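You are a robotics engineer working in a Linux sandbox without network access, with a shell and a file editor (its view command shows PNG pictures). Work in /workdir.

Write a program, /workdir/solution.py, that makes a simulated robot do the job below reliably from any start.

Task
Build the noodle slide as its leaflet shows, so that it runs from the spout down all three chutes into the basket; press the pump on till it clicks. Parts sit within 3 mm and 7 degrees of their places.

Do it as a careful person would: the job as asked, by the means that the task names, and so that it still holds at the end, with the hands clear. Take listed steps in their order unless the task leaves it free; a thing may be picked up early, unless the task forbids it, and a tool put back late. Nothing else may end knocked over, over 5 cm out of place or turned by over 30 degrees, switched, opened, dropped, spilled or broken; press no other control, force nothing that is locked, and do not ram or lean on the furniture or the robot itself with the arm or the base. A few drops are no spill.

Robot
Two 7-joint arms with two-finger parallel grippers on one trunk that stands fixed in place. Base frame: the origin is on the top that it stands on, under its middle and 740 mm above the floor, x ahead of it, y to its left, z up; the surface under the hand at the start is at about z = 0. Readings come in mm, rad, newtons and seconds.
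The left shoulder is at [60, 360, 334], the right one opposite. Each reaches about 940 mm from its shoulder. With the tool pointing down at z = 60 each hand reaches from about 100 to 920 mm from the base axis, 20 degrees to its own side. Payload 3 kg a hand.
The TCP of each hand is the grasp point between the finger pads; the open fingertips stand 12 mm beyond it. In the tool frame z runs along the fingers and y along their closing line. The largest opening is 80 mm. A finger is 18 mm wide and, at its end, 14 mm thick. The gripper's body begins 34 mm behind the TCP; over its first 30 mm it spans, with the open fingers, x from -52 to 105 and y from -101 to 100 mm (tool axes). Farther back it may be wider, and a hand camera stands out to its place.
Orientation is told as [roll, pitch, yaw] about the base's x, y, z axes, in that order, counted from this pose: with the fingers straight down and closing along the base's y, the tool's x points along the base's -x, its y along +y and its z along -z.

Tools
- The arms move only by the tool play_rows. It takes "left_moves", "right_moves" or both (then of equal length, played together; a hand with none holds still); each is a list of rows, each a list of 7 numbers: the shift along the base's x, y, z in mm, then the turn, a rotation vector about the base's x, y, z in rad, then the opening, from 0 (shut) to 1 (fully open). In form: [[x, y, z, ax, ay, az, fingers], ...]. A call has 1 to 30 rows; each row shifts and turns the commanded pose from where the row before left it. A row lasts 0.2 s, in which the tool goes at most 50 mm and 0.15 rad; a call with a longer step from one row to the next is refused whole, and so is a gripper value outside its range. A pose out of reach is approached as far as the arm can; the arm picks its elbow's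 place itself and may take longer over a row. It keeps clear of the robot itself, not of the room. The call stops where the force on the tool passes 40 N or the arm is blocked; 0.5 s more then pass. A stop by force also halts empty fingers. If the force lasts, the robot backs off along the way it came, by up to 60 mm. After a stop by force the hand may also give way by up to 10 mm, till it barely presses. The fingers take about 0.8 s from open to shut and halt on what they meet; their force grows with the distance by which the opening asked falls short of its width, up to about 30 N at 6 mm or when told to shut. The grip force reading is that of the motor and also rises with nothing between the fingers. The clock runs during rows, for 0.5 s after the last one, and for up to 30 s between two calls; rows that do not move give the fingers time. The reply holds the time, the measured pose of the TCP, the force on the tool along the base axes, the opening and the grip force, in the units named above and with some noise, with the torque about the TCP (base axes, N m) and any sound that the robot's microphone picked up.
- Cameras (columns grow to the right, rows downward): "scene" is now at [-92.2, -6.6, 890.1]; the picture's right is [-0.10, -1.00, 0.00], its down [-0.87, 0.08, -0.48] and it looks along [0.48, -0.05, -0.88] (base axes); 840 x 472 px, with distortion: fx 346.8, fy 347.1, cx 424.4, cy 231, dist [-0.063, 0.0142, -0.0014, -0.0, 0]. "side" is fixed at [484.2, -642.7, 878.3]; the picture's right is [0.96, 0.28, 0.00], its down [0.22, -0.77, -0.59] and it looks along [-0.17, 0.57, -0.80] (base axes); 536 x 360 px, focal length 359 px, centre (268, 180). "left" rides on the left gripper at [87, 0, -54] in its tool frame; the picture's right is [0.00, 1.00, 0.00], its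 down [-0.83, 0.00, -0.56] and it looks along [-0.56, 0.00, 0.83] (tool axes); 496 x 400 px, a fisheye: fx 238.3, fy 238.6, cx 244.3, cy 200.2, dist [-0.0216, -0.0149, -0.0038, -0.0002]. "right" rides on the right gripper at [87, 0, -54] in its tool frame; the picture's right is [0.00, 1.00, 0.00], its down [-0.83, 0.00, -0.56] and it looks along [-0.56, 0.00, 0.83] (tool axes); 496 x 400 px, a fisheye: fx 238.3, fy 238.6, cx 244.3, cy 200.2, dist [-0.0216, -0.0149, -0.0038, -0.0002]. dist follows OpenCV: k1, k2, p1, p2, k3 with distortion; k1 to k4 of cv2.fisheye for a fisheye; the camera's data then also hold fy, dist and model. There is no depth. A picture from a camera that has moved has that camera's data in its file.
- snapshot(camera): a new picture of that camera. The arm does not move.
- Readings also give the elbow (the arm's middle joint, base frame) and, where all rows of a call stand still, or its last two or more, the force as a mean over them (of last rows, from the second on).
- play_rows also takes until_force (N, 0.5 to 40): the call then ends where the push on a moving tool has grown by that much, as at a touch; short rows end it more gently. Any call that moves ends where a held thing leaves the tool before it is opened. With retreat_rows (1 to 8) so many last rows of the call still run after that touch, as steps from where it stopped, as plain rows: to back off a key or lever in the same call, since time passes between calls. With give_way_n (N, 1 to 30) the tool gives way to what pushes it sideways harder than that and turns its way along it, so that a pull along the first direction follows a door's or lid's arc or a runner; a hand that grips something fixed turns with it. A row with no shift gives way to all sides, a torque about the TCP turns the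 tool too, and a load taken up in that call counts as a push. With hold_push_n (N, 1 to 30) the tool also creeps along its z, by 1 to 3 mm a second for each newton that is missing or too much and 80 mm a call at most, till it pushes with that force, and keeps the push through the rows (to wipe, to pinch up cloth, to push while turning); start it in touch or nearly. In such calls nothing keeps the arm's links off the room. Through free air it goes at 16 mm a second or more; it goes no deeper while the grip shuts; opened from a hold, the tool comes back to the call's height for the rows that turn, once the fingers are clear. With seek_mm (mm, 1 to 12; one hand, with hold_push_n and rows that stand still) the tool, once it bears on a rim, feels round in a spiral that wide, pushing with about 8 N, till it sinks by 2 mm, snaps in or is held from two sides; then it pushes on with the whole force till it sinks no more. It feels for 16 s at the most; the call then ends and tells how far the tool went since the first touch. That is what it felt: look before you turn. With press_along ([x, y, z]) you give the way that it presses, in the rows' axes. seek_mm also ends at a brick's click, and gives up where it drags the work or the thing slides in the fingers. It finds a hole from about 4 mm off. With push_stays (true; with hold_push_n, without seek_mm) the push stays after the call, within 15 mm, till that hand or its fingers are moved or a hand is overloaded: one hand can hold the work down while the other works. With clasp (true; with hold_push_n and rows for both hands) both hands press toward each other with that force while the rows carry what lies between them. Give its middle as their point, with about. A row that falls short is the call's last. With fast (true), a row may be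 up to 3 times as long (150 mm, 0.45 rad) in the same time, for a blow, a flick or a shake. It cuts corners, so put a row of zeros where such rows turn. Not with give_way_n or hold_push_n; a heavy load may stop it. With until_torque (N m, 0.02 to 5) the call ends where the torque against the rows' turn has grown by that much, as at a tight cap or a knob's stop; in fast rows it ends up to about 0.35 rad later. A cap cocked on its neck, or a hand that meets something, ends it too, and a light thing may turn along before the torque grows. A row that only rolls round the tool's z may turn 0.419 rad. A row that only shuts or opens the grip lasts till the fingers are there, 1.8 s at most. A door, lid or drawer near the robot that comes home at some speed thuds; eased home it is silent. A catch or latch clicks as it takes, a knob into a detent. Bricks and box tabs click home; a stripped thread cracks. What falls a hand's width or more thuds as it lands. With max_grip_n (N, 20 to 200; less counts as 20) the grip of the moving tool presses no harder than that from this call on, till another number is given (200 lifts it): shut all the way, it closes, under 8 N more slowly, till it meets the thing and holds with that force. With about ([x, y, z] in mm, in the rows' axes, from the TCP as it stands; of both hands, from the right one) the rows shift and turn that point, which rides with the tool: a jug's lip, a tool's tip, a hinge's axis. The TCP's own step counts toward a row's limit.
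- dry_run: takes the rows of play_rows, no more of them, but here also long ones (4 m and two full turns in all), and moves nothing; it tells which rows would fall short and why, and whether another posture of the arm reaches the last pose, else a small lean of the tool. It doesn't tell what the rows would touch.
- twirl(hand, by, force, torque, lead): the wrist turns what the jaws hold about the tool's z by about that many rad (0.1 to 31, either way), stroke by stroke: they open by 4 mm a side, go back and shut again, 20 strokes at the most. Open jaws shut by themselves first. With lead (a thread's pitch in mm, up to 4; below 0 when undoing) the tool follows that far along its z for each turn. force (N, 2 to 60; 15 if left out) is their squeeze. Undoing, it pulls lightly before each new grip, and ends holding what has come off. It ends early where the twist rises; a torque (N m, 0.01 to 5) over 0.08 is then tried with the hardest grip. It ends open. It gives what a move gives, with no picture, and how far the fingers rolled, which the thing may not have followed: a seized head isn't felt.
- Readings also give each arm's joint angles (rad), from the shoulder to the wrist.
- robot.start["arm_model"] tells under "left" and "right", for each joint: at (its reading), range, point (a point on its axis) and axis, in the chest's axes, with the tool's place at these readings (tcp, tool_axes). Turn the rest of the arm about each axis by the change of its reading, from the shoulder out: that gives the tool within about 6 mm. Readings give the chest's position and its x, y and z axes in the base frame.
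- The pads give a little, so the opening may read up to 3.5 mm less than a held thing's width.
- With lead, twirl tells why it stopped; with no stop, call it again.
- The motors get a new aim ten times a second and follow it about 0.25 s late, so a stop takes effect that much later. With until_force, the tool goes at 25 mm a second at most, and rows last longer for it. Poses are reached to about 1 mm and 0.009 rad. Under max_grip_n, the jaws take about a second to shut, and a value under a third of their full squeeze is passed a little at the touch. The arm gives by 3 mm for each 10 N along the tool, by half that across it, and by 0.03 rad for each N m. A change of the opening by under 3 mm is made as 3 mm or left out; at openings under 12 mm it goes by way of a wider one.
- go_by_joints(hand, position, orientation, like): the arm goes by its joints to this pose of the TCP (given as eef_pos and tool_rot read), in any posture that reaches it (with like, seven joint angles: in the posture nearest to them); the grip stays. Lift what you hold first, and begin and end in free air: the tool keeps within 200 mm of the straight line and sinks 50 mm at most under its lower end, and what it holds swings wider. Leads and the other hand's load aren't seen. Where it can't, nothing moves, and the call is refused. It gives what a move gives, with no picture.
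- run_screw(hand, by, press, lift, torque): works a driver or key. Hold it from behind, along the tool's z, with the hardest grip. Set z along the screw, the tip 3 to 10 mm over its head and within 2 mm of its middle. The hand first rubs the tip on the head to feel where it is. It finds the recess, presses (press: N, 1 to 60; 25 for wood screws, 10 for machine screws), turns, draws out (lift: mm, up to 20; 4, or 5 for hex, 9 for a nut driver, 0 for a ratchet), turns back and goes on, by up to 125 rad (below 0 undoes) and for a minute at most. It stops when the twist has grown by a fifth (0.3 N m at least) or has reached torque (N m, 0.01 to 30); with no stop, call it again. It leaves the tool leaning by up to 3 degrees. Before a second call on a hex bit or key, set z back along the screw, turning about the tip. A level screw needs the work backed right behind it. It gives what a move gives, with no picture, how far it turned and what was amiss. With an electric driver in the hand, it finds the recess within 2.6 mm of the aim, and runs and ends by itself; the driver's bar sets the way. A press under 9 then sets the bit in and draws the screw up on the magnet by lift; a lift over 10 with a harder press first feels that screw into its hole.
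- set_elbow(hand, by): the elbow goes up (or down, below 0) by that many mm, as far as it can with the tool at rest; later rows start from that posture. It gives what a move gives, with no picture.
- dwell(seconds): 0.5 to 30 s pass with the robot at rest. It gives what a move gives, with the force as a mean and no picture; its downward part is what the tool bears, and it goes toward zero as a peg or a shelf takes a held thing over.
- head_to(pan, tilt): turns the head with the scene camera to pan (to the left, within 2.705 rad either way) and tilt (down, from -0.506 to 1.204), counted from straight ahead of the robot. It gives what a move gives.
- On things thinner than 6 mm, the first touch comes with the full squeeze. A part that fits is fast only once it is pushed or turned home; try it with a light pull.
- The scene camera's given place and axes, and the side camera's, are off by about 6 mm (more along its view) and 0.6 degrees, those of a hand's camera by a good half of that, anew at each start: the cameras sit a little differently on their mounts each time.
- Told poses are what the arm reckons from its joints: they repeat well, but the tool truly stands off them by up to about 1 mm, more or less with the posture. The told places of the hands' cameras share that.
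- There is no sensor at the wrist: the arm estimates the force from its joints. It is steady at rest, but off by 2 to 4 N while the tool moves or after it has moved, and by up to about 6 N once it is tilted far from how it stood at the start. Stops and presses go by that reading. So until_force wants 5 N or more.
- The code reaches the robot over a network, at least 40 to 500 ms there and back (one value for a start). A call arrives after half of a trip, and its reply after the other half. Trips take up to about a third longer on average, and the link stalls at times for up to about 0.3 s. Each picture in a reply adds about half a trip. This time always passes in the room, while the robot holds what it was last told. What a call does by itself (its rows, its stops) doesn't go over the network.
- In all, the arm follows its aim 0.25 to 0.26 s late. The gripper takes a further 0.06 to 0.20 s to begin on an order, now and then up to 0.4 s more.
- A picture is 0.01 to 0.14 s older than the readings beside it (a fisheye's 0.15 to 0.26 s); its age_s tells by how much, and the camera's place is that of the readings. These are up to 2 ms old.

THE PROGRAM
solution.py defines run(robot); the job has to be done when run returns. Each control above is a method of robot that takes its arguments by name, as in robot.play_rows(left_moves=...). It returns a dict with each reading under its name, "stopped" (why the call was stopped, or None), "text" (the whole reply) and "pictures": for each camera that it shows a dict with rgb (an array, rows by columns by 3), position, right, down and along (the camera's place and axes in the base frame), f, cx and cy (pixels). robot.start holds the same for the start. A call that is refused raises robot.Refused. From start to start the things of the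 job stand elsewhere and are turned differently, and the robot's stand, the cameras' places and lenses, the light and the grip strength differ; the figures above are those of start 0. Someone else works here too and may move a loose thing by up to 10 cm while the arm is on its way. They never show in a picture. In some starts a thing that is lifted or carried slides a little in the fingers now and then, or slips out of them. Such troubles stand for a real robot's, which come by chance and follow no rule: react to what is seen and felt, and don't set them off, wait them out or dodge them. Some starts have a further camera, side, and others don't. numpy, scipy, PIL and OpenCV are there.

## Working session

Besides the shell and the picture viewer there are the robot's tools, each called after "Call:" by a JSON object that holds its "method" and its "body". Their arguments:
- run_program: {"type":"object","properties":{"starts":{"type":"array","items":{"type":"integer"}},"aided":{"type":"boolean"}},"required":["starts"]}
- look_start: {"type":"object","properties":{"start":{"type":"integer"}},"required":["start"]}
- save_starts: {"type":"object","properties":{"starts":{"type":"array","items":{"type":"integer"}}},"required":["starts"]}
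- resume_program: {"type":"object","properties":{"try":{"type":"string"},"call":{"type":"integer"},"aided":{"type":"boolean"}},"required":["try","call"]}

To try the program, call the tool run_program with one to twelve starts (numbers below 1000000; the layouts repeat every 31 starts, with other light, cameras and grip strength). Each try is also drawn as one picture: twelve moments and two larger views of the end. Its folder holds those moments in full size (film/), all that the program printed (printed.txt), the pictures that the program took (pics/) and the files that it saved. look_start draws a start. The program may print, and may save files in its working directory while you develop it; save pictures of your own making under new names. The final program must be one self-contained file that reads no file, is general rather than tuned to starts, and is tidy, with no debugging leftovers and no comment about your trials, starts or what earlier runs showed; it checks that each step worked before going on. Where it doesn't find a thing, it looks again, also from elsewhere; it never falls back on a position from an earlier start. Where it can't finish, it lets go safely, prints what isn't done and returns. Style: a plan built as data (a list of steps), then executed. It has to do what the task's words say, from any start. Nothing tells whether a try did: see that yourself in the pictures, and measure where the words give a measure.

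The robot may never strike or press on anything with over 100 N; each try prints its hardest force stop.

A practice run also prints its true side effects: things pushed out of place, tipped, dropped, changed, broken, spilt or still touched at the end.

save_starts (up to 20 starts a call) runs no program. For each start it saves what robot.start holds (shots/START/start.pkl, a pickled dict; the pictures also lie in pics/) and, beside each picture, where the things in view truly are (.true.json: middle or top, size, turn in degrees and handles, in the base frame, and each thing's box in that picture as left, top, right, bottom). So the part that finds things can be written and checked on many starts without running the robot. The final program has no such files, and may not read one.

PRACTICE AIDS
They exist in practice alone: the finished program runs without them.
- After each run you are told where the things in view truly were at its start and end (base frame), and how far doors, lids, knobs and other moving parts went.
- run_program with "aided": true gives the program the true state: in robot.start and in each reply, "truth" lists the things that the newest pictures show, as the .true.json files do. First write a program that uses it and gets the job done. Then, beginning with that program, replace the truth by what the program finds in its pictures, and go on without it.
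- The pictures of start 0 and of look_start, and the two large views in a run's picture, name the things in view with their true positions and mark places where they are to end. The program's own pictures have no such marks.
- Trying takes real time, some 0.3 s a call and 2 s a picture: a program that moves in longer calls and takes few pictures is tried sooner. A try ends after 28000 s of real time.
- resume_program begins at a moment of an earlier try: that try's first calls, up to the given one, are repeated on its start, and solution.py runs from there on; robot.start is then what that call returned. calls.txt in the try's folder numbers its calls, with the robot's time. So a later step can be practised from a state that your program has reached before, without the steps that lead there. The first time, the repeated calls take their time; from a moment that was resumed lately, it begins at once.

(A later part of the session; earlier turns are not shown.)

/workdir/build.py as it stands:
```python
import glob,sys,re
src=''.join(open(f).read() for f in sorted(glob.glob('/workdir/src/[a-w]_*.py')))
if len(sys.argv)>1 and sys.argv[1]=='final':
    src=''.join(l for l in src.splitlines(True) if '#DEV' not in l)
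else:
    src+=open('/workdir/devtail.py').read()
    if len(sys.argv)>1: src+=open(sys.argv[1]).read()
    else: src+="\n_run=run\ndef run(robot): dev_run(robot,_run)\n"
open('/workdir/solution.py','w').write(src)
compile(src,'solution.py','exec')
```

```bash
cd /workdir && cat src/j_shop.py
```

```text
# ---------------------------------------------------------------------------
# What is known about the workplace, and how the hands get about in it
# ---------------------------------------------------------------------------

LEVELS = (0.0, BASIN_FLOOR, 8.0)    # what a part can stand on: the table, the basin, a board
UNSEEN_TOP = 170.0      # no part stands higher on the table than this
PARTS_REACH = 640.0     # the parts lie up to this far to either side of the basin
BOARD = 400.0           # parts on one board lie within this of each other
BOARDS_END = 530.0      # farther ahead the table is bare, and free of the boards' pegs
SEARCHED = ((370, 0), (220, -280), (220, 280), (500, -280), (500, 280), (170, 0), (560, 0), (350, -480), (350, 480))

LENIENT = 2.0           # where a thing is known to be about there, its edges tell more than its colour

# How a part may have slipped in the fingers, as (mm down, mm along the tool's axes, degrees about them). They are tried
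# in rounds, each with how likely it is and with the likeness at which no further round is needed.
SLIPS = ((1.0, 2 * CONVINCING, [(0, 0 * X, 0 * Y)]),
         (0.87, CERTAIN, [(sunk, 0 * X, pitch * Y) for sunk in (0, 6, 12, 18) for pitch in (0, 12, -12, 28, -28)][1:]
          + [(0, 0 * X, swing) for swing in (4 * X, -4 * X, 5 * Z, -5 * Z)]),
         (0.75, CONVINCING, [(0, x * X + z * Z, pitch * Y) for x in (0, -8, 8) for z in (0, 8, 16, -8)
                             for pitch in (0, 20, -20, 42, -42, 65, -65)]))


@dataclass
class Hold:
    hand: str
    part: Thing
    grasp: Grasp
    source: np.ndarray      # where the part was taken from
    doubtful: bool          # the holding hand's camera does not tell enough of how it sits
    in_the_way: bool        # it was taken only to be put aside
    troubles: int = 0


def viewpoint(target, distance, yaw, elevation):
    """The tool pose from which the hand's camera looks at a point."""
    tool = turn(Z, yaw) @ turn(Y, elevation - 56) @ FINGERS_DOWN
    camera = tool @ CAMERA_ON_TOOL
    return shift(np.asarray(target) - camera[:3, 2] * distance - place_of(camera)) @ tool


def is_at(part, seat):
    """Whether a part is in this seat, leaving aside how a round one is turned."""
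    distance, angle = gap_between(seat, part.pose)
    return distance < 2.5 and tilt_of(part.pose) < 4 and (part.kind.round_body or angle < 6)


class Shop:
    def __init__(self, rig):
        self.rig = rig
        self.basin = None
        self.loose = []
        self.stacks = {site: [] for site in (*POSTS, "ring")}
        self.floor = UNSEEN_TOP
        self.hold = None
        self.failed = []        # poses at which a grasp or a hand-over went wrong, and how near (mm, degrees) is as bad
        self.surprises = []     # pictures that did not show what was expected
        self.strays = []        # loose parts that are only about where they are booked
        self.doubted = []       # places at which a close look did not bear a part out
        self.leads = []         # missing things as they were last seen, or faintly seen

    @property
    def middle(self):
        return self.basin.middle[1] if self.basin else 0.0

    @property
    def back(self):
        """How far ahead the workplace ends: the leaflet stands before the wall."""
        return next((thing.skin[:, 0].max() for thing in self.loose if thing.kind is LEAFLET), 730.0)

    @property
    def built(self):
        return [part for stack in self.stacks.values() for part in stack]

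    @property
    def top(self):
        return max(thing.skin[:, 2].max() for thing in (self.basin, *self.built))

    @property
    def free_hands(self):
        return [hand for hand in SIDE if not (self.hold and self.hold.hand == hand)]

    def things(self, *without):
        return [thing for thing in (self.basin, *self.built, *self.loose, self.hold and self.hold.part)
                if thing is not None and thing not in without]

    def missing(self, kind):
        return kind.count - sum(thing.kind is kind for thing in self.things())

    def lodged(self):
        """The loose parts that lie in or on the slide."""
        return [part for part in self.loose if (np.abs(apply(inv(self.basin.pose), part.middle)[:2]) < BASIN_RIM).all()]

    def neighbours(self, part):
        """What can be taken away around a part, nearest first."""
        tops = [stack[-1] for stack in self.stacks.values() if stack and not stack[-1].clicked]
        outline = cKDTree(part.skin[:, :2])
        gaps = {other: outline.query(other.skin[:, :2])[0].min() for other in self.loose + tops
                if other is not part and other.kind in PARTS}
        return sorted((other for other in gaps if gaps[other] < 100), key=gaps.get)

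    def remove(self, part):
        for parts in (self.loose, *self.stacks.values()):
            if part in parts:
                parts.remove(part)

    def stance(self, hand):
        stance = Stance(hand, self.rig.tool(hand), self.rig.posture(hand), self.rig.width(hand))
        if hand not in self.free_hands:
            stance.load = load_of(self.hold.part.kind, self.hold.grasp)
        return stance

    def resting(self, hand):
        tool = shift(380, SIDE[hand] * max(450, SIDE[hand] * self.middle + 420), 450) @ FINGERS_DOWN
        return Stance(hand, tool, self.rig.arms[hand].postures(tool, (0.0,))[0][0, 0])

    def room(self, hand, without=None, other=None):
        bounds = np.array([[-300, min(-620, self.middle - 620)], [self.back + 30, self.middle + 640]])
        things = self.things(without, self.hold and self.hold.part)
        return Room(self.rig, hand, things, other or self.stance(OTHER[hand]), bounds, self.floor)

    def seats(self, step):
        """The poses in which the step's part is in its place."""
        if step.site == "ring":
            return [self.basin.pose @ shift(*RING, BASIN_FLOOR) @ turn(Z, yaw) for yaw in range(0, 360, 30)]
        top = self.basin.pose @ shift(*POSTS[step.site][1:], POST_TOP)
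        for below in self.stacks[step.site][:step.level]:
            top = below.pose @ shift(0, 0, below.kind.top)
        return [top @ turn(Z, heading) for heading in step.headings]

    def spots(self, part, source):
        """Poses at the roomiest places in which a part can be put aside, upright or as it lay at its source."""
        others = cKDTree(np.concatenate([thing.skin[:, :2] for thing in self.things(part)]))
        places = np.array([(x, self.middle + side * y, LEVELS[-1]) for x in (280, 340, 400, 460, 570, 610)
                           for y in (240, 300, 360, 420) for side in SIDE.values()])
        room = np.minimum(others.query(places[:, :2])[0], 90) - np.linalg.norm(places[:, :2] - [380, 0], axis=1) / 8
        chosen, poses = [], []
        for place in places[np.argsort(-room - 40 * (places[:, 0] > BOARDS_END))]:
            if len(chosen) < 4 and all(np.linalg.norm(place - other) > 100 for other in chosen):
                chosen.append(place)
        for place, yaw, attitude in itertools.product(chosen, range(0, 360, 45), (np.eye(4), source)):
            pose = turn(Z, yaw) @ shift(-apply(attitude, part.kind.mesh.middle)) @ attitude
            poses.append(shift(place - Z * apply(pose, part.kind.mesh.corners)[:, 2].min()) @ pose)
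        return [pose for pose in poses if others.query(apply(pose, part.kind.mesh.skin)[:, :2])[0].min() > 15]

    # Moving

    def go(self, hand, poses):
        stopped = self.rig.play(hand, [*poses, poses[-1]])["stopped"]
        distance, angle = gap_between(self.rig.tool(hand), poses[-1])
        if stopped or distance > 5 or angle > 3:
            raise Trouble(f"the {hand} hand ended {distance:.0f} mm and {angle:.0f} degrees short ({stopped})")

    def climb(self, hand):
        """Takes a hand up above everything. Where no clear way is known, it feels its way up."""
        rig = self.rig
        for _ in range(3):
            if rig.tool(hand)[2, 3] < HIGH - 10 and (way := self.room(hand).escape(self.stance(hand))):
                rig.play(hand, way[0])
            if rig.tool(hand)[2, 3] < HIGH - 70:
                note("   blind climb", hand, rig.tool(hand), rig.posture(hand))  #DEV
                rig.slide(hand, raised(rig.tool(hand), HIGH - rig.tool(hand)[2, 3]), 5, until_force=15)
            if rig.tool(hand)[2, 3] > HIGH / 2:
                return
            self.sidestep(hand)
        raise Trouble(f"the {hand} hand can't get up")

    def sidestep(self, hand):
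        """Moves a hand a little away from the nearest shoulder, where the robot may hold it back."""
        room, stance = self.room(hand), self.stance(hand)
        away = min((place_of(stance.tool) - arm.shoulder for arm in self.rig.arms.values()), key=np.linalg.norm)
        for swing in (0, 40, -40, 75, -75):
            goal = shift(apply(turn(Z, swing), 40 * unit(away * (X + Y)))) @ stance.tool
            if room.is_clear(stance, evenly([stance.tool, goal], 10), TIGHT):
                self.rig.slide(hand, goal, 5, until_force=10)
                return

    def rest(self, hand):
        """Takes a hand up and to its resting place, if need be in stages."""
        rig, arm, resting = self.rig, self.rig.arms[hand], self.resting(hand)
        if np.abs(rig.posture(hand) - resting.q).max() < 0.3 and max(gap_between(rig.tool(hand), resting.tool)) < 8:
            return
        self.climb(hand)
        for share in (0.5, 0.25, 0.5, 0.1, 0.3, 0.5):
            if rig.jump(hand, resting.tool, resting.q):
                return
            q = rig.posture(hand) + share * (resting.q - rig.posture(hand))
            stage = raised(arm.tools(q)[0], max(0.0, HIGH + 50 - arm.tools(q)[0, 2, 3]))
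            if not rig.jump(hand, stage, arm.solve(q, stage, 20)[0][0]):
                rig.slide(hand, shift(share * (place_of(resting.tool) - place_of(rig.tool(hand)))) @ rig.tool(hand))
        if gap_between(rig.tool(hand), resting.tool)[0] > 100:
            raise Trouble(f"the {hand} hand does not get to its resting place")

    def travel(self, hand, goal, q):
        """Brings a hand to a pose, if there is a clear way. An empty one takes up the posture q on the way."""
        room, stance = self.room(hand), self.stance(hand)
        way = room.path(stance, goal, q)
        if hand in self.free_hands and (way is None or np.abs(way[1].q - q).max() > 0.4):
            above = room.escape(Stance(hand, goal, q, stance.opening))
            if above:
                self.climb(hand)
                jumped = self.rig.jump(hand, above[0][-1], above[1])
                way = ([*above[0][::-1], goal], None) if jumped else room.path(self.stance(hand), goal, q)
        if way:
            self.go(hand, way[0])
        return way is not None

    def withdraw(self, hand):
        """Takes a hand to its resting place, by a planned way if there is one."""
        resting = self.resting(hand)
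        if not self.travel(hand, resting.tool, resting.q):
            self.rest(hand)

    # Looking over the table

    def look_from(self, hand, tools):
        """A picture from the first of the poses that the hand can get to, as a list; empty if there is none."""
        room, stance = self.room(hand), self.stance(hand)
        for tool in tools:
            postures = room.postures(tool, stance.opening, stance.q)
            if postures and room.is_clear(stance, [tool], ROOMY) and self.travel(hand, tool, postures[0][1]):
                return [self.rig.look(hand)]
        return []

    def look_at(self, hand, target, distance, yaw, elevation):
        swings = (0, 20, -20, 40, -40, 70, -70)
        return self.look_from(hand, [viewpoint(target, distance, yaw + swing, elevation) for swing in swings])

    def look_over(self, hand):
        """Pictures of the basin and of the table on this hand's side of it."""
        side, centre = SIDE[hand], place_of(self.basin.pose)
        y = centre[1] + side * 310
        self.rest(OTHER[hand])
        sights = ((centre, 320, -75 * side, 60), (centre + 60 * X, 380, 0, 75), (centre, 320, 50 * side, 60),
                  ((350, y + 50 * side, 20), 340, 60 * side, 58), ((430, y, 20), 340, 0, 62),
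                  ((300, y, 20), 380, 0, 90), ((330, y, 20), 340, -150 * side, 60))
        return [view for sight in sights for view in self.look_at(hand, *sight)]

    def look_around(self, target, distance, count=4):
        """Pictures of a place from several sides."""
        views = []
        for hand in sorted(self.free_hands, key=lambda hand: -SIDE[hand] * (target[1] - self.middle)):
            tools = [viewpoint(target, distance, -yaw * SIDE[hand], elevation) for elevation in (60, 85, 48)
                     for yaw in (-90, -60, -30, 0, 30, 60, 90, 120, 150, 180, -150, -120)]
            while len(views) < count and tools:
                self.rest(OTHER[hand])
                new = self.look_from(hand, tools := [tool for tool in tools if all(
                    np.linalg.norm(place_of(tool @ CAMERA_ON_TOOL) - view.eye) > 0.55 * distance for view in views)])
                views, tools = views + new, tools if new else []
        return views

    def find_basin(self):
        for pan, aside in ((0.25, 0), (0.0, 150), (0.55, 150), (-0.4, 0)):
            for hand in SIDE:
                tool = shift(-aside, 0, aside / 2) @ self.resting(hand).tool
                self.climb(hand)
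                self.rig.jump(hand, tool, self.rig.arms[hand].postures(tool, (0.0,))[0][0, 0])
            self.rig.call("head_to", pan=pan, tilt=1.1)
            for _, basin in find(BASIN, [self.rig.look("scene")], [], (200, -300), (520, 450), 1):
                return basin
        raise Trouble("the basin is not to be seen")

    def survey(self):
        """Finds the basin, the leaflet and the parts, and how the hands' cameras sit on their mounts."""
        self.basin, self.loose = None, []
        self.basin = self.find_basin()
        views = [view for hand in SIDE for view in self.look_over(hand)]
        self.basin = best_fit(BASIN, [self.basin.pose, self.basin.pose @ turn(Z, 180)], views, [], (14, 10, 7, 5))[1]
        self.calibrate(views, (12, 9, 7, 5, 4, 3, 2, 2))
        self.find_missing(views, CERTAIN)
        self.calibrate(views, (3, 2, 2))
        self.search()

    def calibrate(self, views, reaches):
        fit([self.basin], views, self.things(self.basin), reaches, upright_tie(self.basin, 0.2, 0.1),
            [self.rig.mounts[hand] for hand in SIDE])
        note("basin", self.basin.pose, likeness(self.basin, views, []), *self.rig.mounts.values())  #DEV

    def find(self, kind, views, wanted, perched):
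        """Looks all over the table and, for perched parts, on the slide: a list of (likeness, thing), best first."""
        x, reach = ((500, 750), 250) if kind is LEAFLET else ((60, 680), PARTS_REACH)
        feet = [Thing(FOOT, shift(*arm.shoulder[:2], 0)) for arm in self.rig.arms.values() if kind is RISER]
        known, centre = self.things() + feet, self.basin.middle[:2]
        found = find(kind, views, known, *np.column_stack([x, centre[1] + np.array([-reach, reach])]), wanted)
        if perched and kind in PARTS:
            found += find(kind, views, known, centre - 170, centre + 170, wanted, self.top)
        for lead in self.leads:
            if lead.kind is kind and kind in PARTS:
                found += seen_near(kind, [lead.pose], views, known, 5.0)
        return sorted(found, key=lambda entry: -entry[0])

    def find_missing(self, views, least, perched=False):
        """Enters the missing things that enough of the views show with this likeness. Fainter ones are leads."""
        for kind in filter(self.missing, (LEAFLET, *PARTS)):
            for score, thing in self.find(kind, views, self.missing(kind), perched):
                if not self.missing(kind) or any(overlaps(thing, other) for other in self.loose):
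                    continue
                count = len(witnesses(thing, self.things()))
                if count < 2 or score < (least if count > 2 else STRIKING):
                    note("faint", kind.name, thing.pose, score, count)  #DEV
                    self.leads.append(thing)
                else:
                    self.loose.append(thing)
                    if kind in PARTS:
                        self.refine(thing, thing.views)

    def seen_in_place(self, thing, views):
        """Whether the views show a thing where it is believed to be; None where too few of them look there."""
        others = self.things(thing)
        unhindered = [view for view in views if not hidden_by(others, view.eye, thing.middle[None])[0]]
        close = nearest_views(unhindered, thing.middle, 4)
        if len(close) < 2:
            return None
        seen = fit_near(thing.kind, thing.pose, close, others, (3, 2, 2), [0.4, 0.4, 0.4, 1, 1, 1])
        return likeness(seen, close, others) > CONVINCING

    def forget(self, part):
        self.remove(part)
        self.leads.append(part)

    def take_stock(self, views):
        """Drops from the books what the views show to be gone, and looks in them for all that is missing."""
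        centre = self.basin.middle
        close = [view for view in nearest_views(views, centre, 5) if np.linalg.norm(view.eye - centre) < 520]
        if len(close) > 1 and not self.follow_basin(close):
            for _, found in find(BASIN, close, [], centre[:2] - 130, centre[:2] + 130, 1):
                self.move_basin(found.pose)
                self.follow_basin(close)
        seen = {part: self.seen_in_place(part, views) for part in self.loose if part.kind in PARTS}
        gone = [part for part in seen if seen[part] is False]
        note("gone", *(p.kind.name for p in gone), *(p.pose for p in gone)) if gone else None  #DEV
        for part in seen:       # a board takes along all that is on it
            if not seen[part] and any(np.linalg.norm(part.middle - other.middle) < BOARD for other in gone):
                self.forget(part)
        self.find_missing(views, CONVINCING, perched=len(close) > 1)
        for stack in self.stacks.values():
            if stack and not self.missing(stack[-1].kind) and self.seen_in_place(stack[-1], views) is False:
                self.recheck_top(stack, views)

    def recheck_top(self, stack, views):
        """Books a stack's top part as loose if the views clearly show it out of its place."""
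        top = stack.pop()
        note("doubted", top.kind.name, top.pose)  #DEV
        for score, part in self.find(top.kind, views, 1, perched=True)[:1]:
            if score > CERTAIN and not is_at(part, top.pose):
                note("come off", part.kind.name, part.pose)  #DEV
                self.loose.append(part)
                return
        stack.append(top)

    def look_into(self, place):
        """Pictures of a place on the table, or of the slide if that stands there."""
        if np.linalg.norm(place[:2] - self.basin.middle[:2]) < 150:
            return self.look_around(np.array([*place[:2], self.top / 2]), 260 + self.top / 3)
        return self.look_around(np.array([*place[:2], 20]), 320)

    def search(self):
        """Looks from more places for as long as something is missing, first where it was last seen."""
        self.floor, visited = UNSEEN_TOP, []
        while True:
            places = [lead.middle[:2] for lead in self.leads if self.missing(lead.kind)]
            places += [np.array([x, self.middle + y]) for x, y in SEARCHED if any(map(self.missing, (LEAFLET, *PARTS)))]
            places = [place for place in places if all(np.linalg.norm(place - earlier) > 90 for earlier in visited)]
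            if not places:
                break
            note("search", places[0], *(k.name for k in (LEAFLET, *PARTS) if self.missing(k)))  #DEV
            visited.append(places[0])
            self.take_stock(self.look_into(places[0]))
        self.floor, self.leads = FLOOR, []

    def look_again(self, place):
        """Finds out what has moved near a place."""
        for hand in SIDE:
            self.climb(hand)
        self.floor = UNSEEN_TOP
        views, self.surprises = self.surprises + self.look_into(place), []
        for part in self.strays:
            self.forget(part)
        self.strays = []
        self.take_stock(views)
        self.search()

    # Looking closely

    def refine(self, part, views):
        """Fits a loose part to all views of it, and stands it straight where they allow that."""
        others = self.things(part)
        part.pose = best_rival(part, views, others, (3, 2))[1].pose
        least, middle = 0.85 * likeness(part, views, others), part.middle
        for level in LEVELS if tilt_of(part.pose) < 20 and part.pose[2, 3] < 16 else ():
            to_foot = shift(*-part.kind.mesh.middle[:2], 0)
            straight = Thing(part.kind, upright(*middle[:2], level, yaw_of(part.pose)) @ to_foot)
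            fit([straight], views, others, (4, 3, 2, 2), upright_tie(straight, level, 0.15))
            if (score := likeness(straight, views, others)) > least:
                least, part.pose = score, straight.pose
        note(part.kind.name, part.pose, likeness(part, views, others), len(views))  #DEV

    def move_basin(self, pose):
        move = pose @ inv(self.basin.pose)
        for thing in (self.basin, *self.built):
            thing.pose = move @ thing.pose

    def slide(self):
        """The basin and all that is built on it, as one thing."""
        sheets = [(colour, apply(inv(self.basin.pose) @ thing.pose, grid))
                  for thing in (self.basin, *self.built) for colour, grid in thing.kind.mesh.sheets]
        return Thing(replace(BASIN, mesh=Mesh(*sheets, spacing=3.5)), self.basin.pose)

    def follow_basin(self, views):
        """Follows the basin, and what is built on it, to where the views show it close by. Tells whether they do."""
        slide, others, tried = self.slide(), self.things(self.basin, *self.built), []
        for x, y in ((0, 0), (7, 0), (-7, 0), (0, 7), (0, -7)):
            guess = upright(*place_of(slide.pose)[:2] + [x, y], 0, yaw_of(slide.pose))
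            seen = fit_near(slide.kind, guess, views, others, (5, 3, 2, 2), [20, 20, 0.7, 0.15, 0.15, 10])
            tried.append((edge_support(seen, views, others) * (0.87 if x or y else 1.0), seen.pose))
        score, pose = max(tried, key=lambda entry: entry[0])
        note("   basin seen", inv(self.basin.pose) @ pose, score)  #DEV
        if score > CONVINCING:
            self.move_basin(pose)
        return score > CONVINCING

    def sight_basin(self, view):
        if not self.follow_basin([view]):
            raise Trouble("the basin is not where it was")

    def sight_loose(self, part, view):
        """Checks that a loose part is still where it was, and adds the view to those of it."""
        others = self.things(part)
        seen = fit_near(part.kind, part.pose, [view], others, (6, 4, 3, 2), [1, 1, 1, 3, 3, 3])
        found_again = any(np.linalg.norm(part.middle - place) < 2 for place in self.doubted)
        score = 1.4 * edge_support(seen, [view], others) if found_again else likeness(seen, [view], others, LENIENT)
        aside = np.cross(seen.middle - part.middle, unit(part.middle - view.eye))
        note("   loose seen", inv(part.pose) @ seen.pose, score, np.linalg.norm(aside))  #DEV
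        if score < CONVINCING or np.linalg.norm(aside) > 2.5:
            self.strays.append(part)
            self.doubted.append(part.middle)
            self.surprises.append(view)
            raise Trouble(f"the {part.kind.name} is not where it was")
        part.views = [view, *part.views[:5]]
        self.refine(part, part.views)

    def is_held(self):
        hand, least = self.hold.hand, max(1.0, self.hold.grasp.width / 3)
        return self.rig.asked[hand] == 0 and self.rig.width(hand) > least

    def sight_held(self, *views):
        """Finds how the part now sits in the fingers. Tells whether it is seen there."""
        hold, tool = self.hold, self.rig.tool(self.hold.hand)
        part, others = hold.part, self.things(hold.part)
        part.pose = tool @ inv(hold.grasp.tool)
        pads, tried = tool @ shift(0, 0, PAD_MIDDLE), []
        for odds, enough, slips in SLIPS:
            for sunk, along, swing in slips:
                guess = raised(pads @ shift(along) @ spin(np.radians(swing)) @ inv(pads) @ part.pose, -sunk)
                seen = fit_near(part.kind, guess, views, others, (8, 6, 4, 3), [1.5, 1, 1.5, 3, 3, 3], pads)
                if part.kind.keyed:
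                    settle_peg(seen, views, others)
                seen = fit_near(part.kind, seen.pose, views, others, (2, 2), [1.5, 1, 1.5, 3, 3, 3], pads)
                tried.append((odds * likeness(seen, views, others, LENIENT), seen.pose))
            score, pose = max(tried, key=lambda entry: entry[0])
            if score > enough and (len(tried) > 1 or gap_between(pose, part.pose)[0] < 2):
                break
        note("   held seen", inv(tool) @ pose @ inv(part.pose) @ tool, score, len(tried))  #DEV
        if score > CONVINCING:
            part.pose, hold.grasp = pose, replace(hold.grasp, tool=inv(pose) @ tool)
        return score > CONVINCING

    def sight_placed(self, part, seat, view):
        """Finds a part that stands free over its seat, at any height on the peg. Tells whether it is seen there."""
        others = self.things(part)
        tried = [fit_near(part.kind, raised(seat, height), [view], others, (5, 4, 3, 2, 2), [0.5, 0.5, 3, 1, 1, 3])
                 for height in (0, 4, 8, 12)]
        scores = [likeness(seen, [view], others, LENIENT) for seen in tried]
        score, part.pose = max(scores), tried[np.argmax(scores)].pose
        note("   placed", inv(seat) @ part.pose, score)  #DEV
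        return score > CONVINCING
```

```bash
cd /workdir && python build.py final && cmp solution.py tmp/final.py; wc solution.py; python y7.py; grep -nE "DEV|note\(|dump\(|pickle|open\(|truth|traceback" solution.py; grep -nE "#" solution.py | grep -viE "^[0-9]+:# -{10}" | cut -c1-170 | head -150
```

```text
  2518  15386 127251 solution.py
def run
def press
def inspect
22:# Geometry. Lengths are in mm; a pose is a 4 x 4 matrix.
112:# Shapes of the parts. Each has its origin in the middle of its foot, z up.
233:    pitches: tuple          # degrees by which the hand may lean about the closing line
235:    all_round: bool = True  # it may be turned about the part's axis
241:    colour: str             # what it is looked for by
243:    attitudes: tuple = ((0, 0),)    # (roll, pitch) in degrees, in which it can come to rest
245:    rivals: tuple = ()      # moves of it that leave it looking much the same
248:    keyed: bool = False     # round, but for a square socket
249:    top: float = 0.0        # height of the face under its peg
250:    band: float = 200.0     # it is looked for up to this height
251:    yaws: tuple = ()        # the ways it can face, if not all
252:    blind: tuple = ()       # directions from which it is seen end on, and does not show how it leans
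267:AWKWARD = 5.0           # the cost of a grip that is for need only
366:# The robot's own shape and kinematics
372:# Boxes in the tool frame, as (lowest corner, highest corner).
389:# Balls round an arm's foot and shoulder, however it is turned: (mm below the shoulder, radius).
392:MOST_SWING = 2.0        # rad; beyond it the shoulder is wound up, and few ways lead on
393:FAR = 25.0              # gaps count up to here
485:        self.berth = self.ball_radius + np.where(np.arange(len(balls)) < pedestal, 41, 10)  # the robot keeps this off
564:# Pictures
699:# Fitting a shape's edges to pictures
702:CONVINCING = 0.16     # the least likeness at which a thing counts as seen
703:CERTAIN = 0.24        # and the least at which it needs no second look
704:STRIKING = 0.30       # and the least at which two pictures are enough
705:GAMMA = 2.2           # blur is even only in linear light
712:    views: list = field(default_factory=list)       # pictures that show it where it now is
743:    across: np.ndarray      # px that a sample moves across its edge for a shift of 1 mm
744:    length: np.ndarray      # px of edge that it stands for
745:    offset: np.ndarray      # px to the edge in the picture
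861:# Finding things: colour proposes poses, edges decide
1060:# The robot's controls
1119:        if "left the tool" in str(reply["stopped"]):    # the fingers have yet to shut, and the part to come to rest
1151:        hands, balls = [], [[[0, 0, 10, 60]]]       # the foot of the head's stand, and then the arms
1166:# Free space, and paths through it
1169:FLOOR = 9.0             # just above the boards that the parts lie on
1170:HIGH = 400.0            # a hand at this height is well above everything
1172:GUARDED = np.outer((-30, -150), Z)      # points of a hand that the robot keeps off the other arm's shoulder,
1173:GUARD = 200.0                           # and by how much
1174:WRIGGLES = [np.array([0, 0, rise, 0, 0, 0]) + sign * step     # small steps up, with a shift or a tilt
1317:# Choosing grasps, hand-overs and ways
1320:STAND_OFF = 70.0        # the hand looks at a part from this far before it takes it and after it has left it
1327:    tool: np.ndarray        # in the part's frame
1329:    opening: float          # of the fingers as they come and go
1331:    rough: bool = False     # the part may shift as the fingers shut
1347:    q: np.ndarray           # at the stand-off
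1354:    meeting: np.ndarray     # the part's pose
1362:    q: np.ndarray           # at the hover
1369:    lean: float                 # degrees by which the hand may lean as it sets the part down
1370:    fine: bool = False          # more grasps, with less room to spare
1372:    rough: bool = False         # pinches, in place of the kind's own grasps
1377:ASIDE = (Effort(55), Effort(65, fine=True))             # for setting a part down on the way
1378:ANYHOW = (*ASIDE, Effort(65, fine=True, rough=True))    # for getting it out of the way
1638:# What is known about the workplace, and how the hands get about in it
1641:LEVELS = (0.0, BASIN_FLOOR, 8.0)    # what a part can stand on: the table, the basin, a board
1642:UNSEEN_TOP = 170.0      # no part stands higher on the table than this
1643:PARTS_REACH = 640.0     # the parts lie up to this far to either side of the basin
1644:BOARD = 400.0           # parts on one board lie within this of each other
1645:BOARDS_END = 530.0      # farther ahead the table is bare, and free of the boards' pegs
1648:LENIENT = 2.0           # where a thing is known to be about there, its edges tell more than its colour
1650:# How a part may have slipped in the fingers, as (mm down, mm along the tool's axes, degrees about them). They are tried
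1651:# in rounds, each with how likely it is and with the likeness at which no further round is needed.
1664:    source: np.ndarray      # where the part was taken from
1665:    doubtful: bool          # the holding hand's camera does not tell enough of how it sits
1666:    in_the_way: bool        # it was taken only to be put aside
1691:        self.failed = []        # poses at which a grasp or a hand-over went wrong, and how near (mm, degrees) is as bad
1692:        self.surprises = []     # pictures that did not show what was expected
1693:        self.strays = []        # loose parts that are only about where they are booked
1694:        self.doubted = []       # places at which a close look did not bear a part out
1695:        self.leads = []         # missing things as they were last seen, or faintly seen
1781:    # Moving
1848:    # Looking over the table
1963:        for part in seen:       # a board takes along all that is on it
2011:    # Looking closely
2103:# Taking, passing and fitting parts
2106:TWISTS = (0, 0, 7, -7, 14, -14)             # degrees to try where a socket does not go onto its peg
2107:EASINGS = ((1.5, 5), (3.0, 9))              # mm down and mm of play in the fingers to try there
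2108:NARROWLY, WIDELY = (4, 12), (35, 20)        # mm and degrees around a pose that went wrong
2109:PUSHES = (12, 18, 25, 32, 39, 40)           # newtons to try till a part clicks
2126:    # Taking
2206:    # Carrying
2270:    # Setting down
2361:    # The kinds of step
2444:# The job, in the leaflet's order
2449:    action: str                             # the builder's method that does it
2452:    level: int = 0                          # how many parts are under it
2453:    headings: tuple = (0, 90, 180, 270)     # degrees from the basin's x axis that it may face
2478:MOST_TRIES = 30         # at any one step, recoveries included
2493:        except Exception as new:    # an unforeseen fault, too, must not end the program with a part in the hand
```

```bash
cd /workdir && sed -n 1,60p solution.py; cat src/k_work.py
```

```text
"""Builds the noodle slide as its leaflet shows.

The parts are found by fitting their shapes to the pictures of the hands' cameras. PLAN, at the end of this file, lists
the steps. For each, a grasp and a clear way are planned, with a hand-over where the part has to be turned; the part is
looked at before it is taken, in the fingers and in its place. After any trouble the robot looks again and goes on
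from the first step that is not done.
"""

import collections
import functools
import itertools
from dataclasses import dataclass, field, replace

import cv2
import numpy as np
from scipy import ndimage
from scipy.spatial import cKDTree
from scipy.spatial.distance import cdist
from scipy.spatial.transform import Rotation

# ---------------------------------------------------------------------------
# Geometry. Lengths are in mm; a pose is a 4 x 4 matrix.
# ---------------------------------------------------------------------------

X, Y, Z = np.eye(3)
FINGERS_DOWN = np.diag([-1.0, 1.0, -1.0, 1.0])


def unit(v):
    return v / (np.linalg.norm(v, axis=-1, keepdims=True) + 1e-12)


def shift(*offset):
    T = np.eye(4)
    T[:3, 3] = np.ravel(offset)
    return T


def spin(vector):
    """The pose that turns by a rotation vector."""
    T = np.eye(4)
    T[:3, :3] = cv2.Rodrigues(np.array(vector, float))[0]
    return T


def turn(axis, degrees):
    return spin(unit(np.asarray(axis, float)) * np.radians(degrees))


def frame(x, z, origin):
    """The pose with this z axis, and an x axis as near to x as can be."""
    z = unit(np.asarray(z, float))
    y = unit(np.cross(z, x))
    T = shift(origin)
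    T[:3, :3] = np.column_stack([np.cross(y, z), y, z])
    return T


def inv(T):
    return np.linalg.inv(T)


# ---------------------------------------------------------------------------
# Taking, passing and fitting parts
# ---------------------------------------------------------------------------

TWISTS = (0, 0, 7, -7, 14, -14)             # degrees to try where a socket does not go onto its peg
EASINGS = ((1.5, 5), (3.0, 9))              # mm down and mm of play in the fingers to try there
NARROWLY, WIDELY = (4, 12), (35, 20)        # mm and degrees around a pose that went wrong
PUSHES = (12, 18, 25, 32, 39, 40)           # newtons to try till a part clicks


class Builder:
    def __init__(self, shop):
        self.shop, self.rig = shop, shop.rig
        self.surveyed = self.inspected = False

    def travel(self, hand, goal, q):
        if not self.shop.travel(hand, goal, q):
            raise Trouble(f"the {hand} hand finds no clear way")

    def back_off(self, hand, grasp):
        """Opens the fingers and draws the hand back along them."""
        self.rig.fingers(hand, max(grasp.opening, self.rig.width(hand) + 4 * (self.rig.asked[hand] == 0)))
        self.rig.slide(hand, backed(self.rig.tool(hand), STAND_OFF), 10)

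    # Taking

    def planners(self, step):
        """Efforts and planners, from the plainest way to get on with the step to the last resort."""
        shop, seats, lodged = self.shop, self.shop.seats(step), self.shop.lodged()
        parts = sorted((part for part in lodged or shop.loose if part.kind is step.kind),
                       key=lambda part: (tilt_of(part.pose) // 10, np.linalg.norm(part.middle - shop.basin.middle)))
        yield from itertools.product(EFFORTS, [Planner(shop, part, part.pose, seats) for part in parts])
        by_a_stop = [Planner(shop, part, part.pose, shop.spots(part, part.pose), seats) for part in parts]
        yield from itertools.product(ASIDE, by_a_stop)
        stuck = lodged or parts
        for part in stuck + [other for part in stuck[:1] for other in shop.neighbours(part)]:
            clearing = Planner(shop, part, part.pose, shop.spots(part, part.pose), clearing=True)
            yield from ((effort, clearing) for effort in ANYHOW)

    def choose(self, step):
        """The planner of the part that is to be taken next, and how to take it."""
        for effort, planner in self.planners(step):
            pick = planner.best_pick(effort)
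            if pick:
                note("effort", planner.kind.name, "c%d" % ANYHOW.index(effort) if planner.clearing else "a" if planner.goal else EFFORTS.index(effort)) if effort is not EFFORTS[0] else None  #DEV
                return planner, pick
        self.shop.strays += [part for part in self.shop.lodged() or self.shop.loose if part.kind is step.kind]
        raise Trouble(f"no {step.kind.name} is to be {'seen' if self.shop.missing(step.kind) else 'got at'}")

    def grip(self, hand, part, grasp):
        """Goes in from the stand-off and shuts the fingers on the part, less deep if one comes down on a board."""
        rig, tool = self.rig, part.pose @ grasp.tool
        rig.slide(hand, backed(tool, STAND_OFF - 10))
        way = [backed(tool, d) for d in (*range(55, 10, -5), *range(10, -1, -2), 0)]
        stopped, short = rig.play(hand, way, until_force=10)["stopped"], gap_between(rig.tool(hand), tool)[0]
        tips = apply(rig.tool(hand), box_corners(hand_boxes(grasp.opening)))[:, 2].min()
        on_board = stopped and short < 10 and tips < FLOOR + 3
        if on_board:
            rig.slide(hand, raised(rig.tool(hand), 1))
        if on_board or (not stopped and short < 4):
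            rig.fingers(hand, 0)
        note("   gripped", part.kind.name, rig.width(hand), grasp.width, inv(tool) @ rig.tool(hand), rig.force(hand), tips if stopped else "")  #DEV
        if rig.asked[hand] or abs(rig.width(hand) - grasp.width + 1) > 3.5 + grasp.rough * grasp.width / 5:
            self.shop.failed.append((tool, NARROWLY))
            self.shop.strays += [part] * (part in self.shop.loose)
            self.back_off(hand, grasp)
            raise Trouble(f"the fingers did not get hold of the {part.kind.name}")
        return replace(grasp, tool=inv(part.pose) @ rig.tool(hand))

    def approach(self, part, pick):
        """Brings the hand to the stand-off, and has a close look. Tells whether the pick is still good."""
        shop, hand, before = self.shop, pick.hand, part.pose
        note("pick", hand, part.pose, part.pose @ pick.grasp.tool, pick.grasp.lean)  #DEV
        shop.rest(OTHER[hand])
        self.rig.fingers(hand, pick.grasp.opening)
        shop.failed.append((before @ pick.grasp.tool, WIDELY))
        self.travel(hand, backed(before @ pick.grasp.tool, STAND_OFF), pick.q)
        shop.failed.pop()
        if part in shop.loose:
            shop.sight_loose(part, self.rig.look(hand))
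        else:
            shop.sight_basin(self.rig.look(hand))
        planned, pick.grasp = before @ pick.grasp.tool, kept_still(part.kind, pick.grasp, before, part.pose)
        distance, angle = gap_between(planned, part.pose @ pick.grasp.tool)
        return distance < 5 and angle < 10 and (not part.kind.top or abs(wrap(yaw_of(inv(before) @ part.pose), 90)) < 6)

    def take(self, step):
        for _ in range(3):
            planner, pick = self.choose(step)
            part, hand = planner.part, pick.hand
            if self.approach(part, pick):
                grasp = self.grip(hand, part, pick.grasp)
                self.shop.remove(part)
                self.shop.hold = Hold(hand, part, grasp, part.pose, part.kind.hides_socket, planner.clearing)
                self.rig.slide(hand, raised(self.rig.tool(hand), LIFT), 5, until_force=15)
                return self.check_hold()
        raise Trouble(f"the {part.kind.name} is not seen clearly")

    def check_hold(self):
        hold = self.shop.hold
        if not self.shop.is_held():
            raise Trouble(f"the {hold.part.kind.name} has slipped out of the fingers")
        view = self.rig.look(hold.hand)
        if not self.shop.sight_held(view):
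            raise Unsure(f"the {hold.part.kind.name} is not in the fingers as it should be")
        return view

    # Carrying

    def hand_over(self, plan):
        shop, rig, hold = self.shop, self.rig, self.shop.hold
        giver, taker, part, given = hold.hand, plan.taker.hand, hold.part, hold.grasp
        note("hand over", plan.meeting @ hold.grasp.tool, plan.meeting @ plan.taker.grasp.tool)  #DEV
        self.travel(giver, plan.meeting @ given.tool, plan.giver_q)
        rig.fingers(taker, plan.taker.grasp.opening)
        waiting = backed(plan.meeting @ plan.taker.grasp.tool, STAND_OFF)
        postures = [plan.taker.q, *(q for _, q in shop.room(taker).postures(waiting, plan.taker.grasp.opening))]
        if not any(shop.travel(taker, waiting, q) for q in postures):
            shop.failed.append((plan.meeting, NARROWLY))
            raise Unsure(f"the {taker} hand finds no clear way to the {giver} one")
        before = rig.tool(giver) @ inv(given.tool)
        if not (shop.is_held() and shop.sight_held(rig.look(giver), rig.look(taker))):
            raise Unsure(f"the {part.kind.name} is not in the fingers as it should be")
        grasp = kept_still(part.kind, plan.taker.grasp, before, part.pose)
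        if gap_between(part.pose @ grasp.tool, plan.meeting @ plan.taker.grasp.tool)[1] > 6 or np.linalg.norm(
                part.middle - apply(before, part.kind.mesh.middle)) > 3:
            shop.withdraw(taker)
            return
        hold.grasp, hold.hand = self.grip(taker, part, grasp), taker
        hold.doubtful = part.kind.hides_socket
        self.back_off(giver, given)
        shop.withdraw(giver)
        self.check_hold()

    def examine(self):
        """Shows the held part's foot to the other hand's camera, to learn how it sits and how its socket is turned."""
        shop, hold = self.shop, self.shop.hold
        hand, viewer, side, part = hold.hand, OTHER[hold.hand], SIDE[hold.hand], hold.part
        for x, lean in ((430, 30), (360, 15), (480, 40)):
            room, stance = shop.room(hand), shop.stance(hand)
            shown = shift(x, np.clip(shop.middle, -100, 100) + 60 * side, 330) @ turn(X, -lean * side)
            tools = [shown @ turn(Z, yaw) @ hold.grasp.tool for yaw in range(0, 360, 45)]
            options = [(cost, tool, q) for tool in tools
                       for cost, q in room.postures(tool, stance.opening, stance.q)[:1]]
            if any(shop.travel(hand, tool, q) for _, tool, q in sorted(options, key=lambda entry: entry[0])):
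                views = shop.look_at(viewer, place_of(shown), 150, 65 * side, -25)
                seen = views and shop.is_held() and shop.sight_held(self.rig.look(hand), *views)
                shop.withdraw(viewer)
                note("   socket", seen and settle_peg(Thing(part.kind, part.pose), views, []))  #DEV
                socket_seen = seen and settle_peg(Thing(part.kind, part.pose), views, []) > CONVINCING
                if socket_seen or not part.kind.hides_socket:
                    break
                self.check_hold()
        hold.doubtful = False

    def bring(self, seats, efforts=EFFORTS, goal=(), precise=False):
        """Gets the held part over one of the seats. Tells which, or None if it finds no way."""
        shop, hold = self.shop, self.shop.hold
        shop.rest(OTHER[hold.hand])
        for _ in range(6):
            planner = Planner(shop, hold.part, hold.part.pose, seats, goal, clearing=not precise)
            plan = planner.onward(shop.stance(hold.hand), hold.grasp, efforts)
            if plan is None:
                break
            if isinstance(plan, HandOver):
                self.hand_over(plan)
            elif precise and hold.doubtful:
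                self.examine()
            else:
                note("deliver", hold.hand, plan.seat @ hold.grasp.tool)  #DEV
                self.travel(hold.hand, raised(plan.seat @ hold.grasp.tool, HOVER), plan.q)
                return plan.seat
        return None

    # Setting down

    def nearest_seat(self, step, pose):
        return min(self.shop.seats(step), key=lambda seat: gap_between(seat, pose)[1])

    def lower(self, seat):
        """Lets the held part down till it bears. Tells how high over the seat that is."""
        hold, rig = self.shop.hold, self.rig
        hand, tool = hold.hand, seat @ hold.grasp.tool
        above = raised(tool, PEG_LENGTH + 3)
        if rig.slide(hand, above, 8, until_force=15):
            raise Trouble(f"the {hold.part.kind.name} did not get over its place")
        rig.settle(hand, above)
        rig.slide(hand, raised(rig.tool(hand), -PEG_LENGTH - 4), 1.5, until_force=7)
        note("   lowered", step_between(tool, rig.tool(hand)) * [1, 1, 1, 57, 57, 57], rig.force(hand))  #DEV
        return rig.tool(hand)[2, 3] - tool[2, 3]

    def slacken(self, seat):
        """Lets a part that sticks at its peg's tip find its way down between eased fingers. Tells whether it does."""
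        shop, rig, hold = self.shop, self.rig, self.shop.hold
        hand, stuck = hold.hand, rig.tool(hold.hand)
        for depth, play in EASINGS:
            rig.slide(hand, raised(stuck, -depth), 1.5)
            rig.fingers(hand, hold.grasp.width + play)
            rig.slide(hand, raised(stuck, -depth - 1.5), 1.5)
            seen = shop.sight_placed(hold.part, seat, rig.look(hand))
            if seen and hold.part.pose[2, 3] - seat[2, 3] < 6:
                return True
        rig.slide(hand, stuck, 3)
        rig.fingers(hand, 0)
        return False

    def slip_on(self, step, seat):
        """Sets the part on its peg."""
        shop, rig, hold = self.shop, self.rig, self.shop.hold
        hand, part = hold.hand, hold.part
        for attempt, twist in enumerate(TWISTS if part.kind.keyed else TWISTS[:2]):
            shop.sight_basin(self.check_hold())
            seat = self.nearest_seat(step, seat)
            if gap_between(seat, part.pose)[1] > 30 or tilt_of(part.pose) > 8:
                raise Unsure(f"the {part.kind.name} has slid in the fingers")
            height = self.lower(seat @ turn(Z, twist))
            on_the_bevel = height < PEG_LENGTH + (2.5 if attempt > 1 or hold.troubles else 0.2)
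            if height < 3 or (on_the_bevel and self.slacken(seat @ turn(Z, twist))):
                return seat
            rig.slide(hand, raised(rig.tool(hand), HOVER - PEG_LENGTH), 4)
        raise Unsure(f"the {part.kind.name} does not go onto its peg")

    def leave(self, step, seat):
        """Lets go, and checks that the part is in its place."""
        shop, hold = self.shop, self.shop.hold
        part, shop.hold = hold.part, None
        self.back_off(hold.hand, hold.grasp)
        part.pose, part.views = seat, [self.rig.look(hold.hand)]
        shop.loose.append(part)
        shop.follow_basin(part.views)
        seat = self.nearest_seat(step, seat)
        if not shop.sight_placed(part, seat, *part.views) or part.pose[2, 3] - seat[2, 3] > 4:
            shop.strays.append(part)
            raise Trouble(f"the {part.kind.name} is not in its place")
        self.enter(step, part, seat)

    def enter(self, step, part, seat):
        """Books a loose part as built."""
        shop = self.shop
        shop.loose.remove(part)
        shop.stacks[step.site].append(part)
        square = yaw_of(shop.basin.pose)
        yaw = square + wrap(yaw_of(part.pose) - square, 90 if part.kind.top else 360)
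        part.pose, part.views = upright(*place_of(part.pose)[:2], seat[2, 3], yaw), []

    def put_aside(self, goal=()):
        """Sets the held part down on a free spot, if possible one from where it can be got to the goal."""
        shop, rig, hold = self.shop, self.rig, self.shop.hold
        spots = shop.spots(hold.part, hold.source)
        spot = self.bring(spots, ASIDE, goal) if goal else None
        for retreat in (None, shop.climb, shop.withdraw):
            if spot is None and retreat:
                retreat(hold.hand)
            if spot is None:
                spot = self.bring(spots, ASIDE)
        if spot is None:
            spot = self.bring([*spots, hold.source])
        note("aside", spot)  #DEV
        hand, tool = hold.hand, rig.tool(hold.hand)
        rig.slide(hand, raised(tool, 20 - tool[2, 3] if spot is None else -HOVER - 12), 3, until_force=7)
        shop.hold, hold.part.pose = None, rig.tool(hand) @ inv(hold.grasp.tool)
        note("   set down", hold.part.pose, rig.force(hand))  #DEV
        self.back_off(hand, hold.grasp)
        if shop.room(hand).is_clear(replace(shop.stance(hand), opening=MAX_OPENING), [rig.tool(hand)], TIGHT):
            rig.fingers(hand, MAX_OPENING)
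        shop.leads.append(hold.part)
        shop.look_again(hold.part.middle)

    # The kinds of step

    def survey(self, _):
        self.shop.survey()
        self.surveyed = True

    def fit(self, step):
        shop, self.inspected = self.shop, False
        for part, seat in itertools.product(shop.loose, shop.seats(step)):
            if part.kind is step.kind and is_at(part, seat):
                return self.enter(step, part, seat)
        if not shop.hold:
            self.take(step)
        if shop.hold.in_the_way or shop.hold.troubles > 3 or shop.hold.part.kind is not step.kind:
            return self.put_aside()
        seat = self.bring(shop.seats(step), precise=True)
        if seat is None:
            return self.put_aside(shop.seats(step))
        return self.leave(step, self.slip_on(step, seat))

    def press(self, step):
        """Presses on the part's peg with shut fingers, harder each time, till it clicks."""
        shop, rig = self.shop, self.rig
        part = shop.stacks[step.site][step.level]
        above = raised(part.pose, part.kind.top + PEG_LENGTH + 30)
        options = []
        for hand in SIDE:
            room, stance = shop.room(hand, other=shop.resting(OTHER[hand])), shop.stance(hand)
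            for tool in (above @ turn(Z, yaw) @ FINGERS_DOWN for yaw in range(0, 360, 30)):
                if room.is_clear(stance, [tool], TIGHT):
                    options += [(cost, hand, tool, q) for cost, q in room.postures(tool, stance.opening, stance.q)[:1]]
        if not options:
            raise Trouble(f"no hand gets to the {part.kind.name}")
        _, hand, above, q = min(options, key=lambda entry: entry[0])
        shop.rest(OTHER[hand])
        self.travel(hand, above, q)
        rig.fingers(hand, 0)
        rig.settle(hand, above)
        for push in PUSHES:
            if not part.clicked:
                heard = len(rig.sounds)
                rig.slide(hand, raised(above, -42), 3 if push == PUSHES[-1] else 1.5, until_force=push)
                note("   pressed", push, rig.tool(hand)[2, 3] - above[2, 3], rig.sounds[heard:])  #DEV
                part.clicked = clicks(rig.sounds[heard:])
        rig.slide(hand, raised(above, 30), 10)
        rig.fingers(hand, MAX_OPENING)
        if not part.clicked:
            raise Trouble(f"the {part.kind.name} has not clicked")

    def inspect(self, _):
        """Looks the whole slide over, so that what has come off it is fitted again."""
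        self.shop.floor = FLOOR
        self.shop.take_stock(self.shop.look_into(self.shop.basin.middle))
        self.inspected = True

    def is_done(self, step):
        if step.site is None:
            return self.surveyed if step.action == "survey" else self.inspected
        parts = self.shop.stacks[step.site][step.level:]
        return bool(parts) and (step.action == "fit" or parts[0].clicked)

    def recover(self, trouble):
        """Gets the hands clear after some trouble, and finds out how things now stand."""
        shop, rig, hold = self.shop, self.rig, self.shop.hold
        place = place_of(rig.tool(hold.hand if hold else rig.last_moved))
        if hold and not shop.is_held():
            shop.hold = None
            rig.call("dwell", seconds=3)
        if gap_between(*map(rig.tool, SIDE))[0] < 250:
            shop.withdraw(shop.free_hands[0])
        if shop.hold:
            hold.troubles, hold.doubtful = hold.troubles + 1, True
            if isinstance(trouble, Unsure) and hold.troubles < 3:
                return
            shop.withdraw(hold.hand)
            place = shop.basin.middle
        shop.look_again(place)


def clicks(sounds):
    return any(word in sound for sound in sounds for word in ("snap", "click"))
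```

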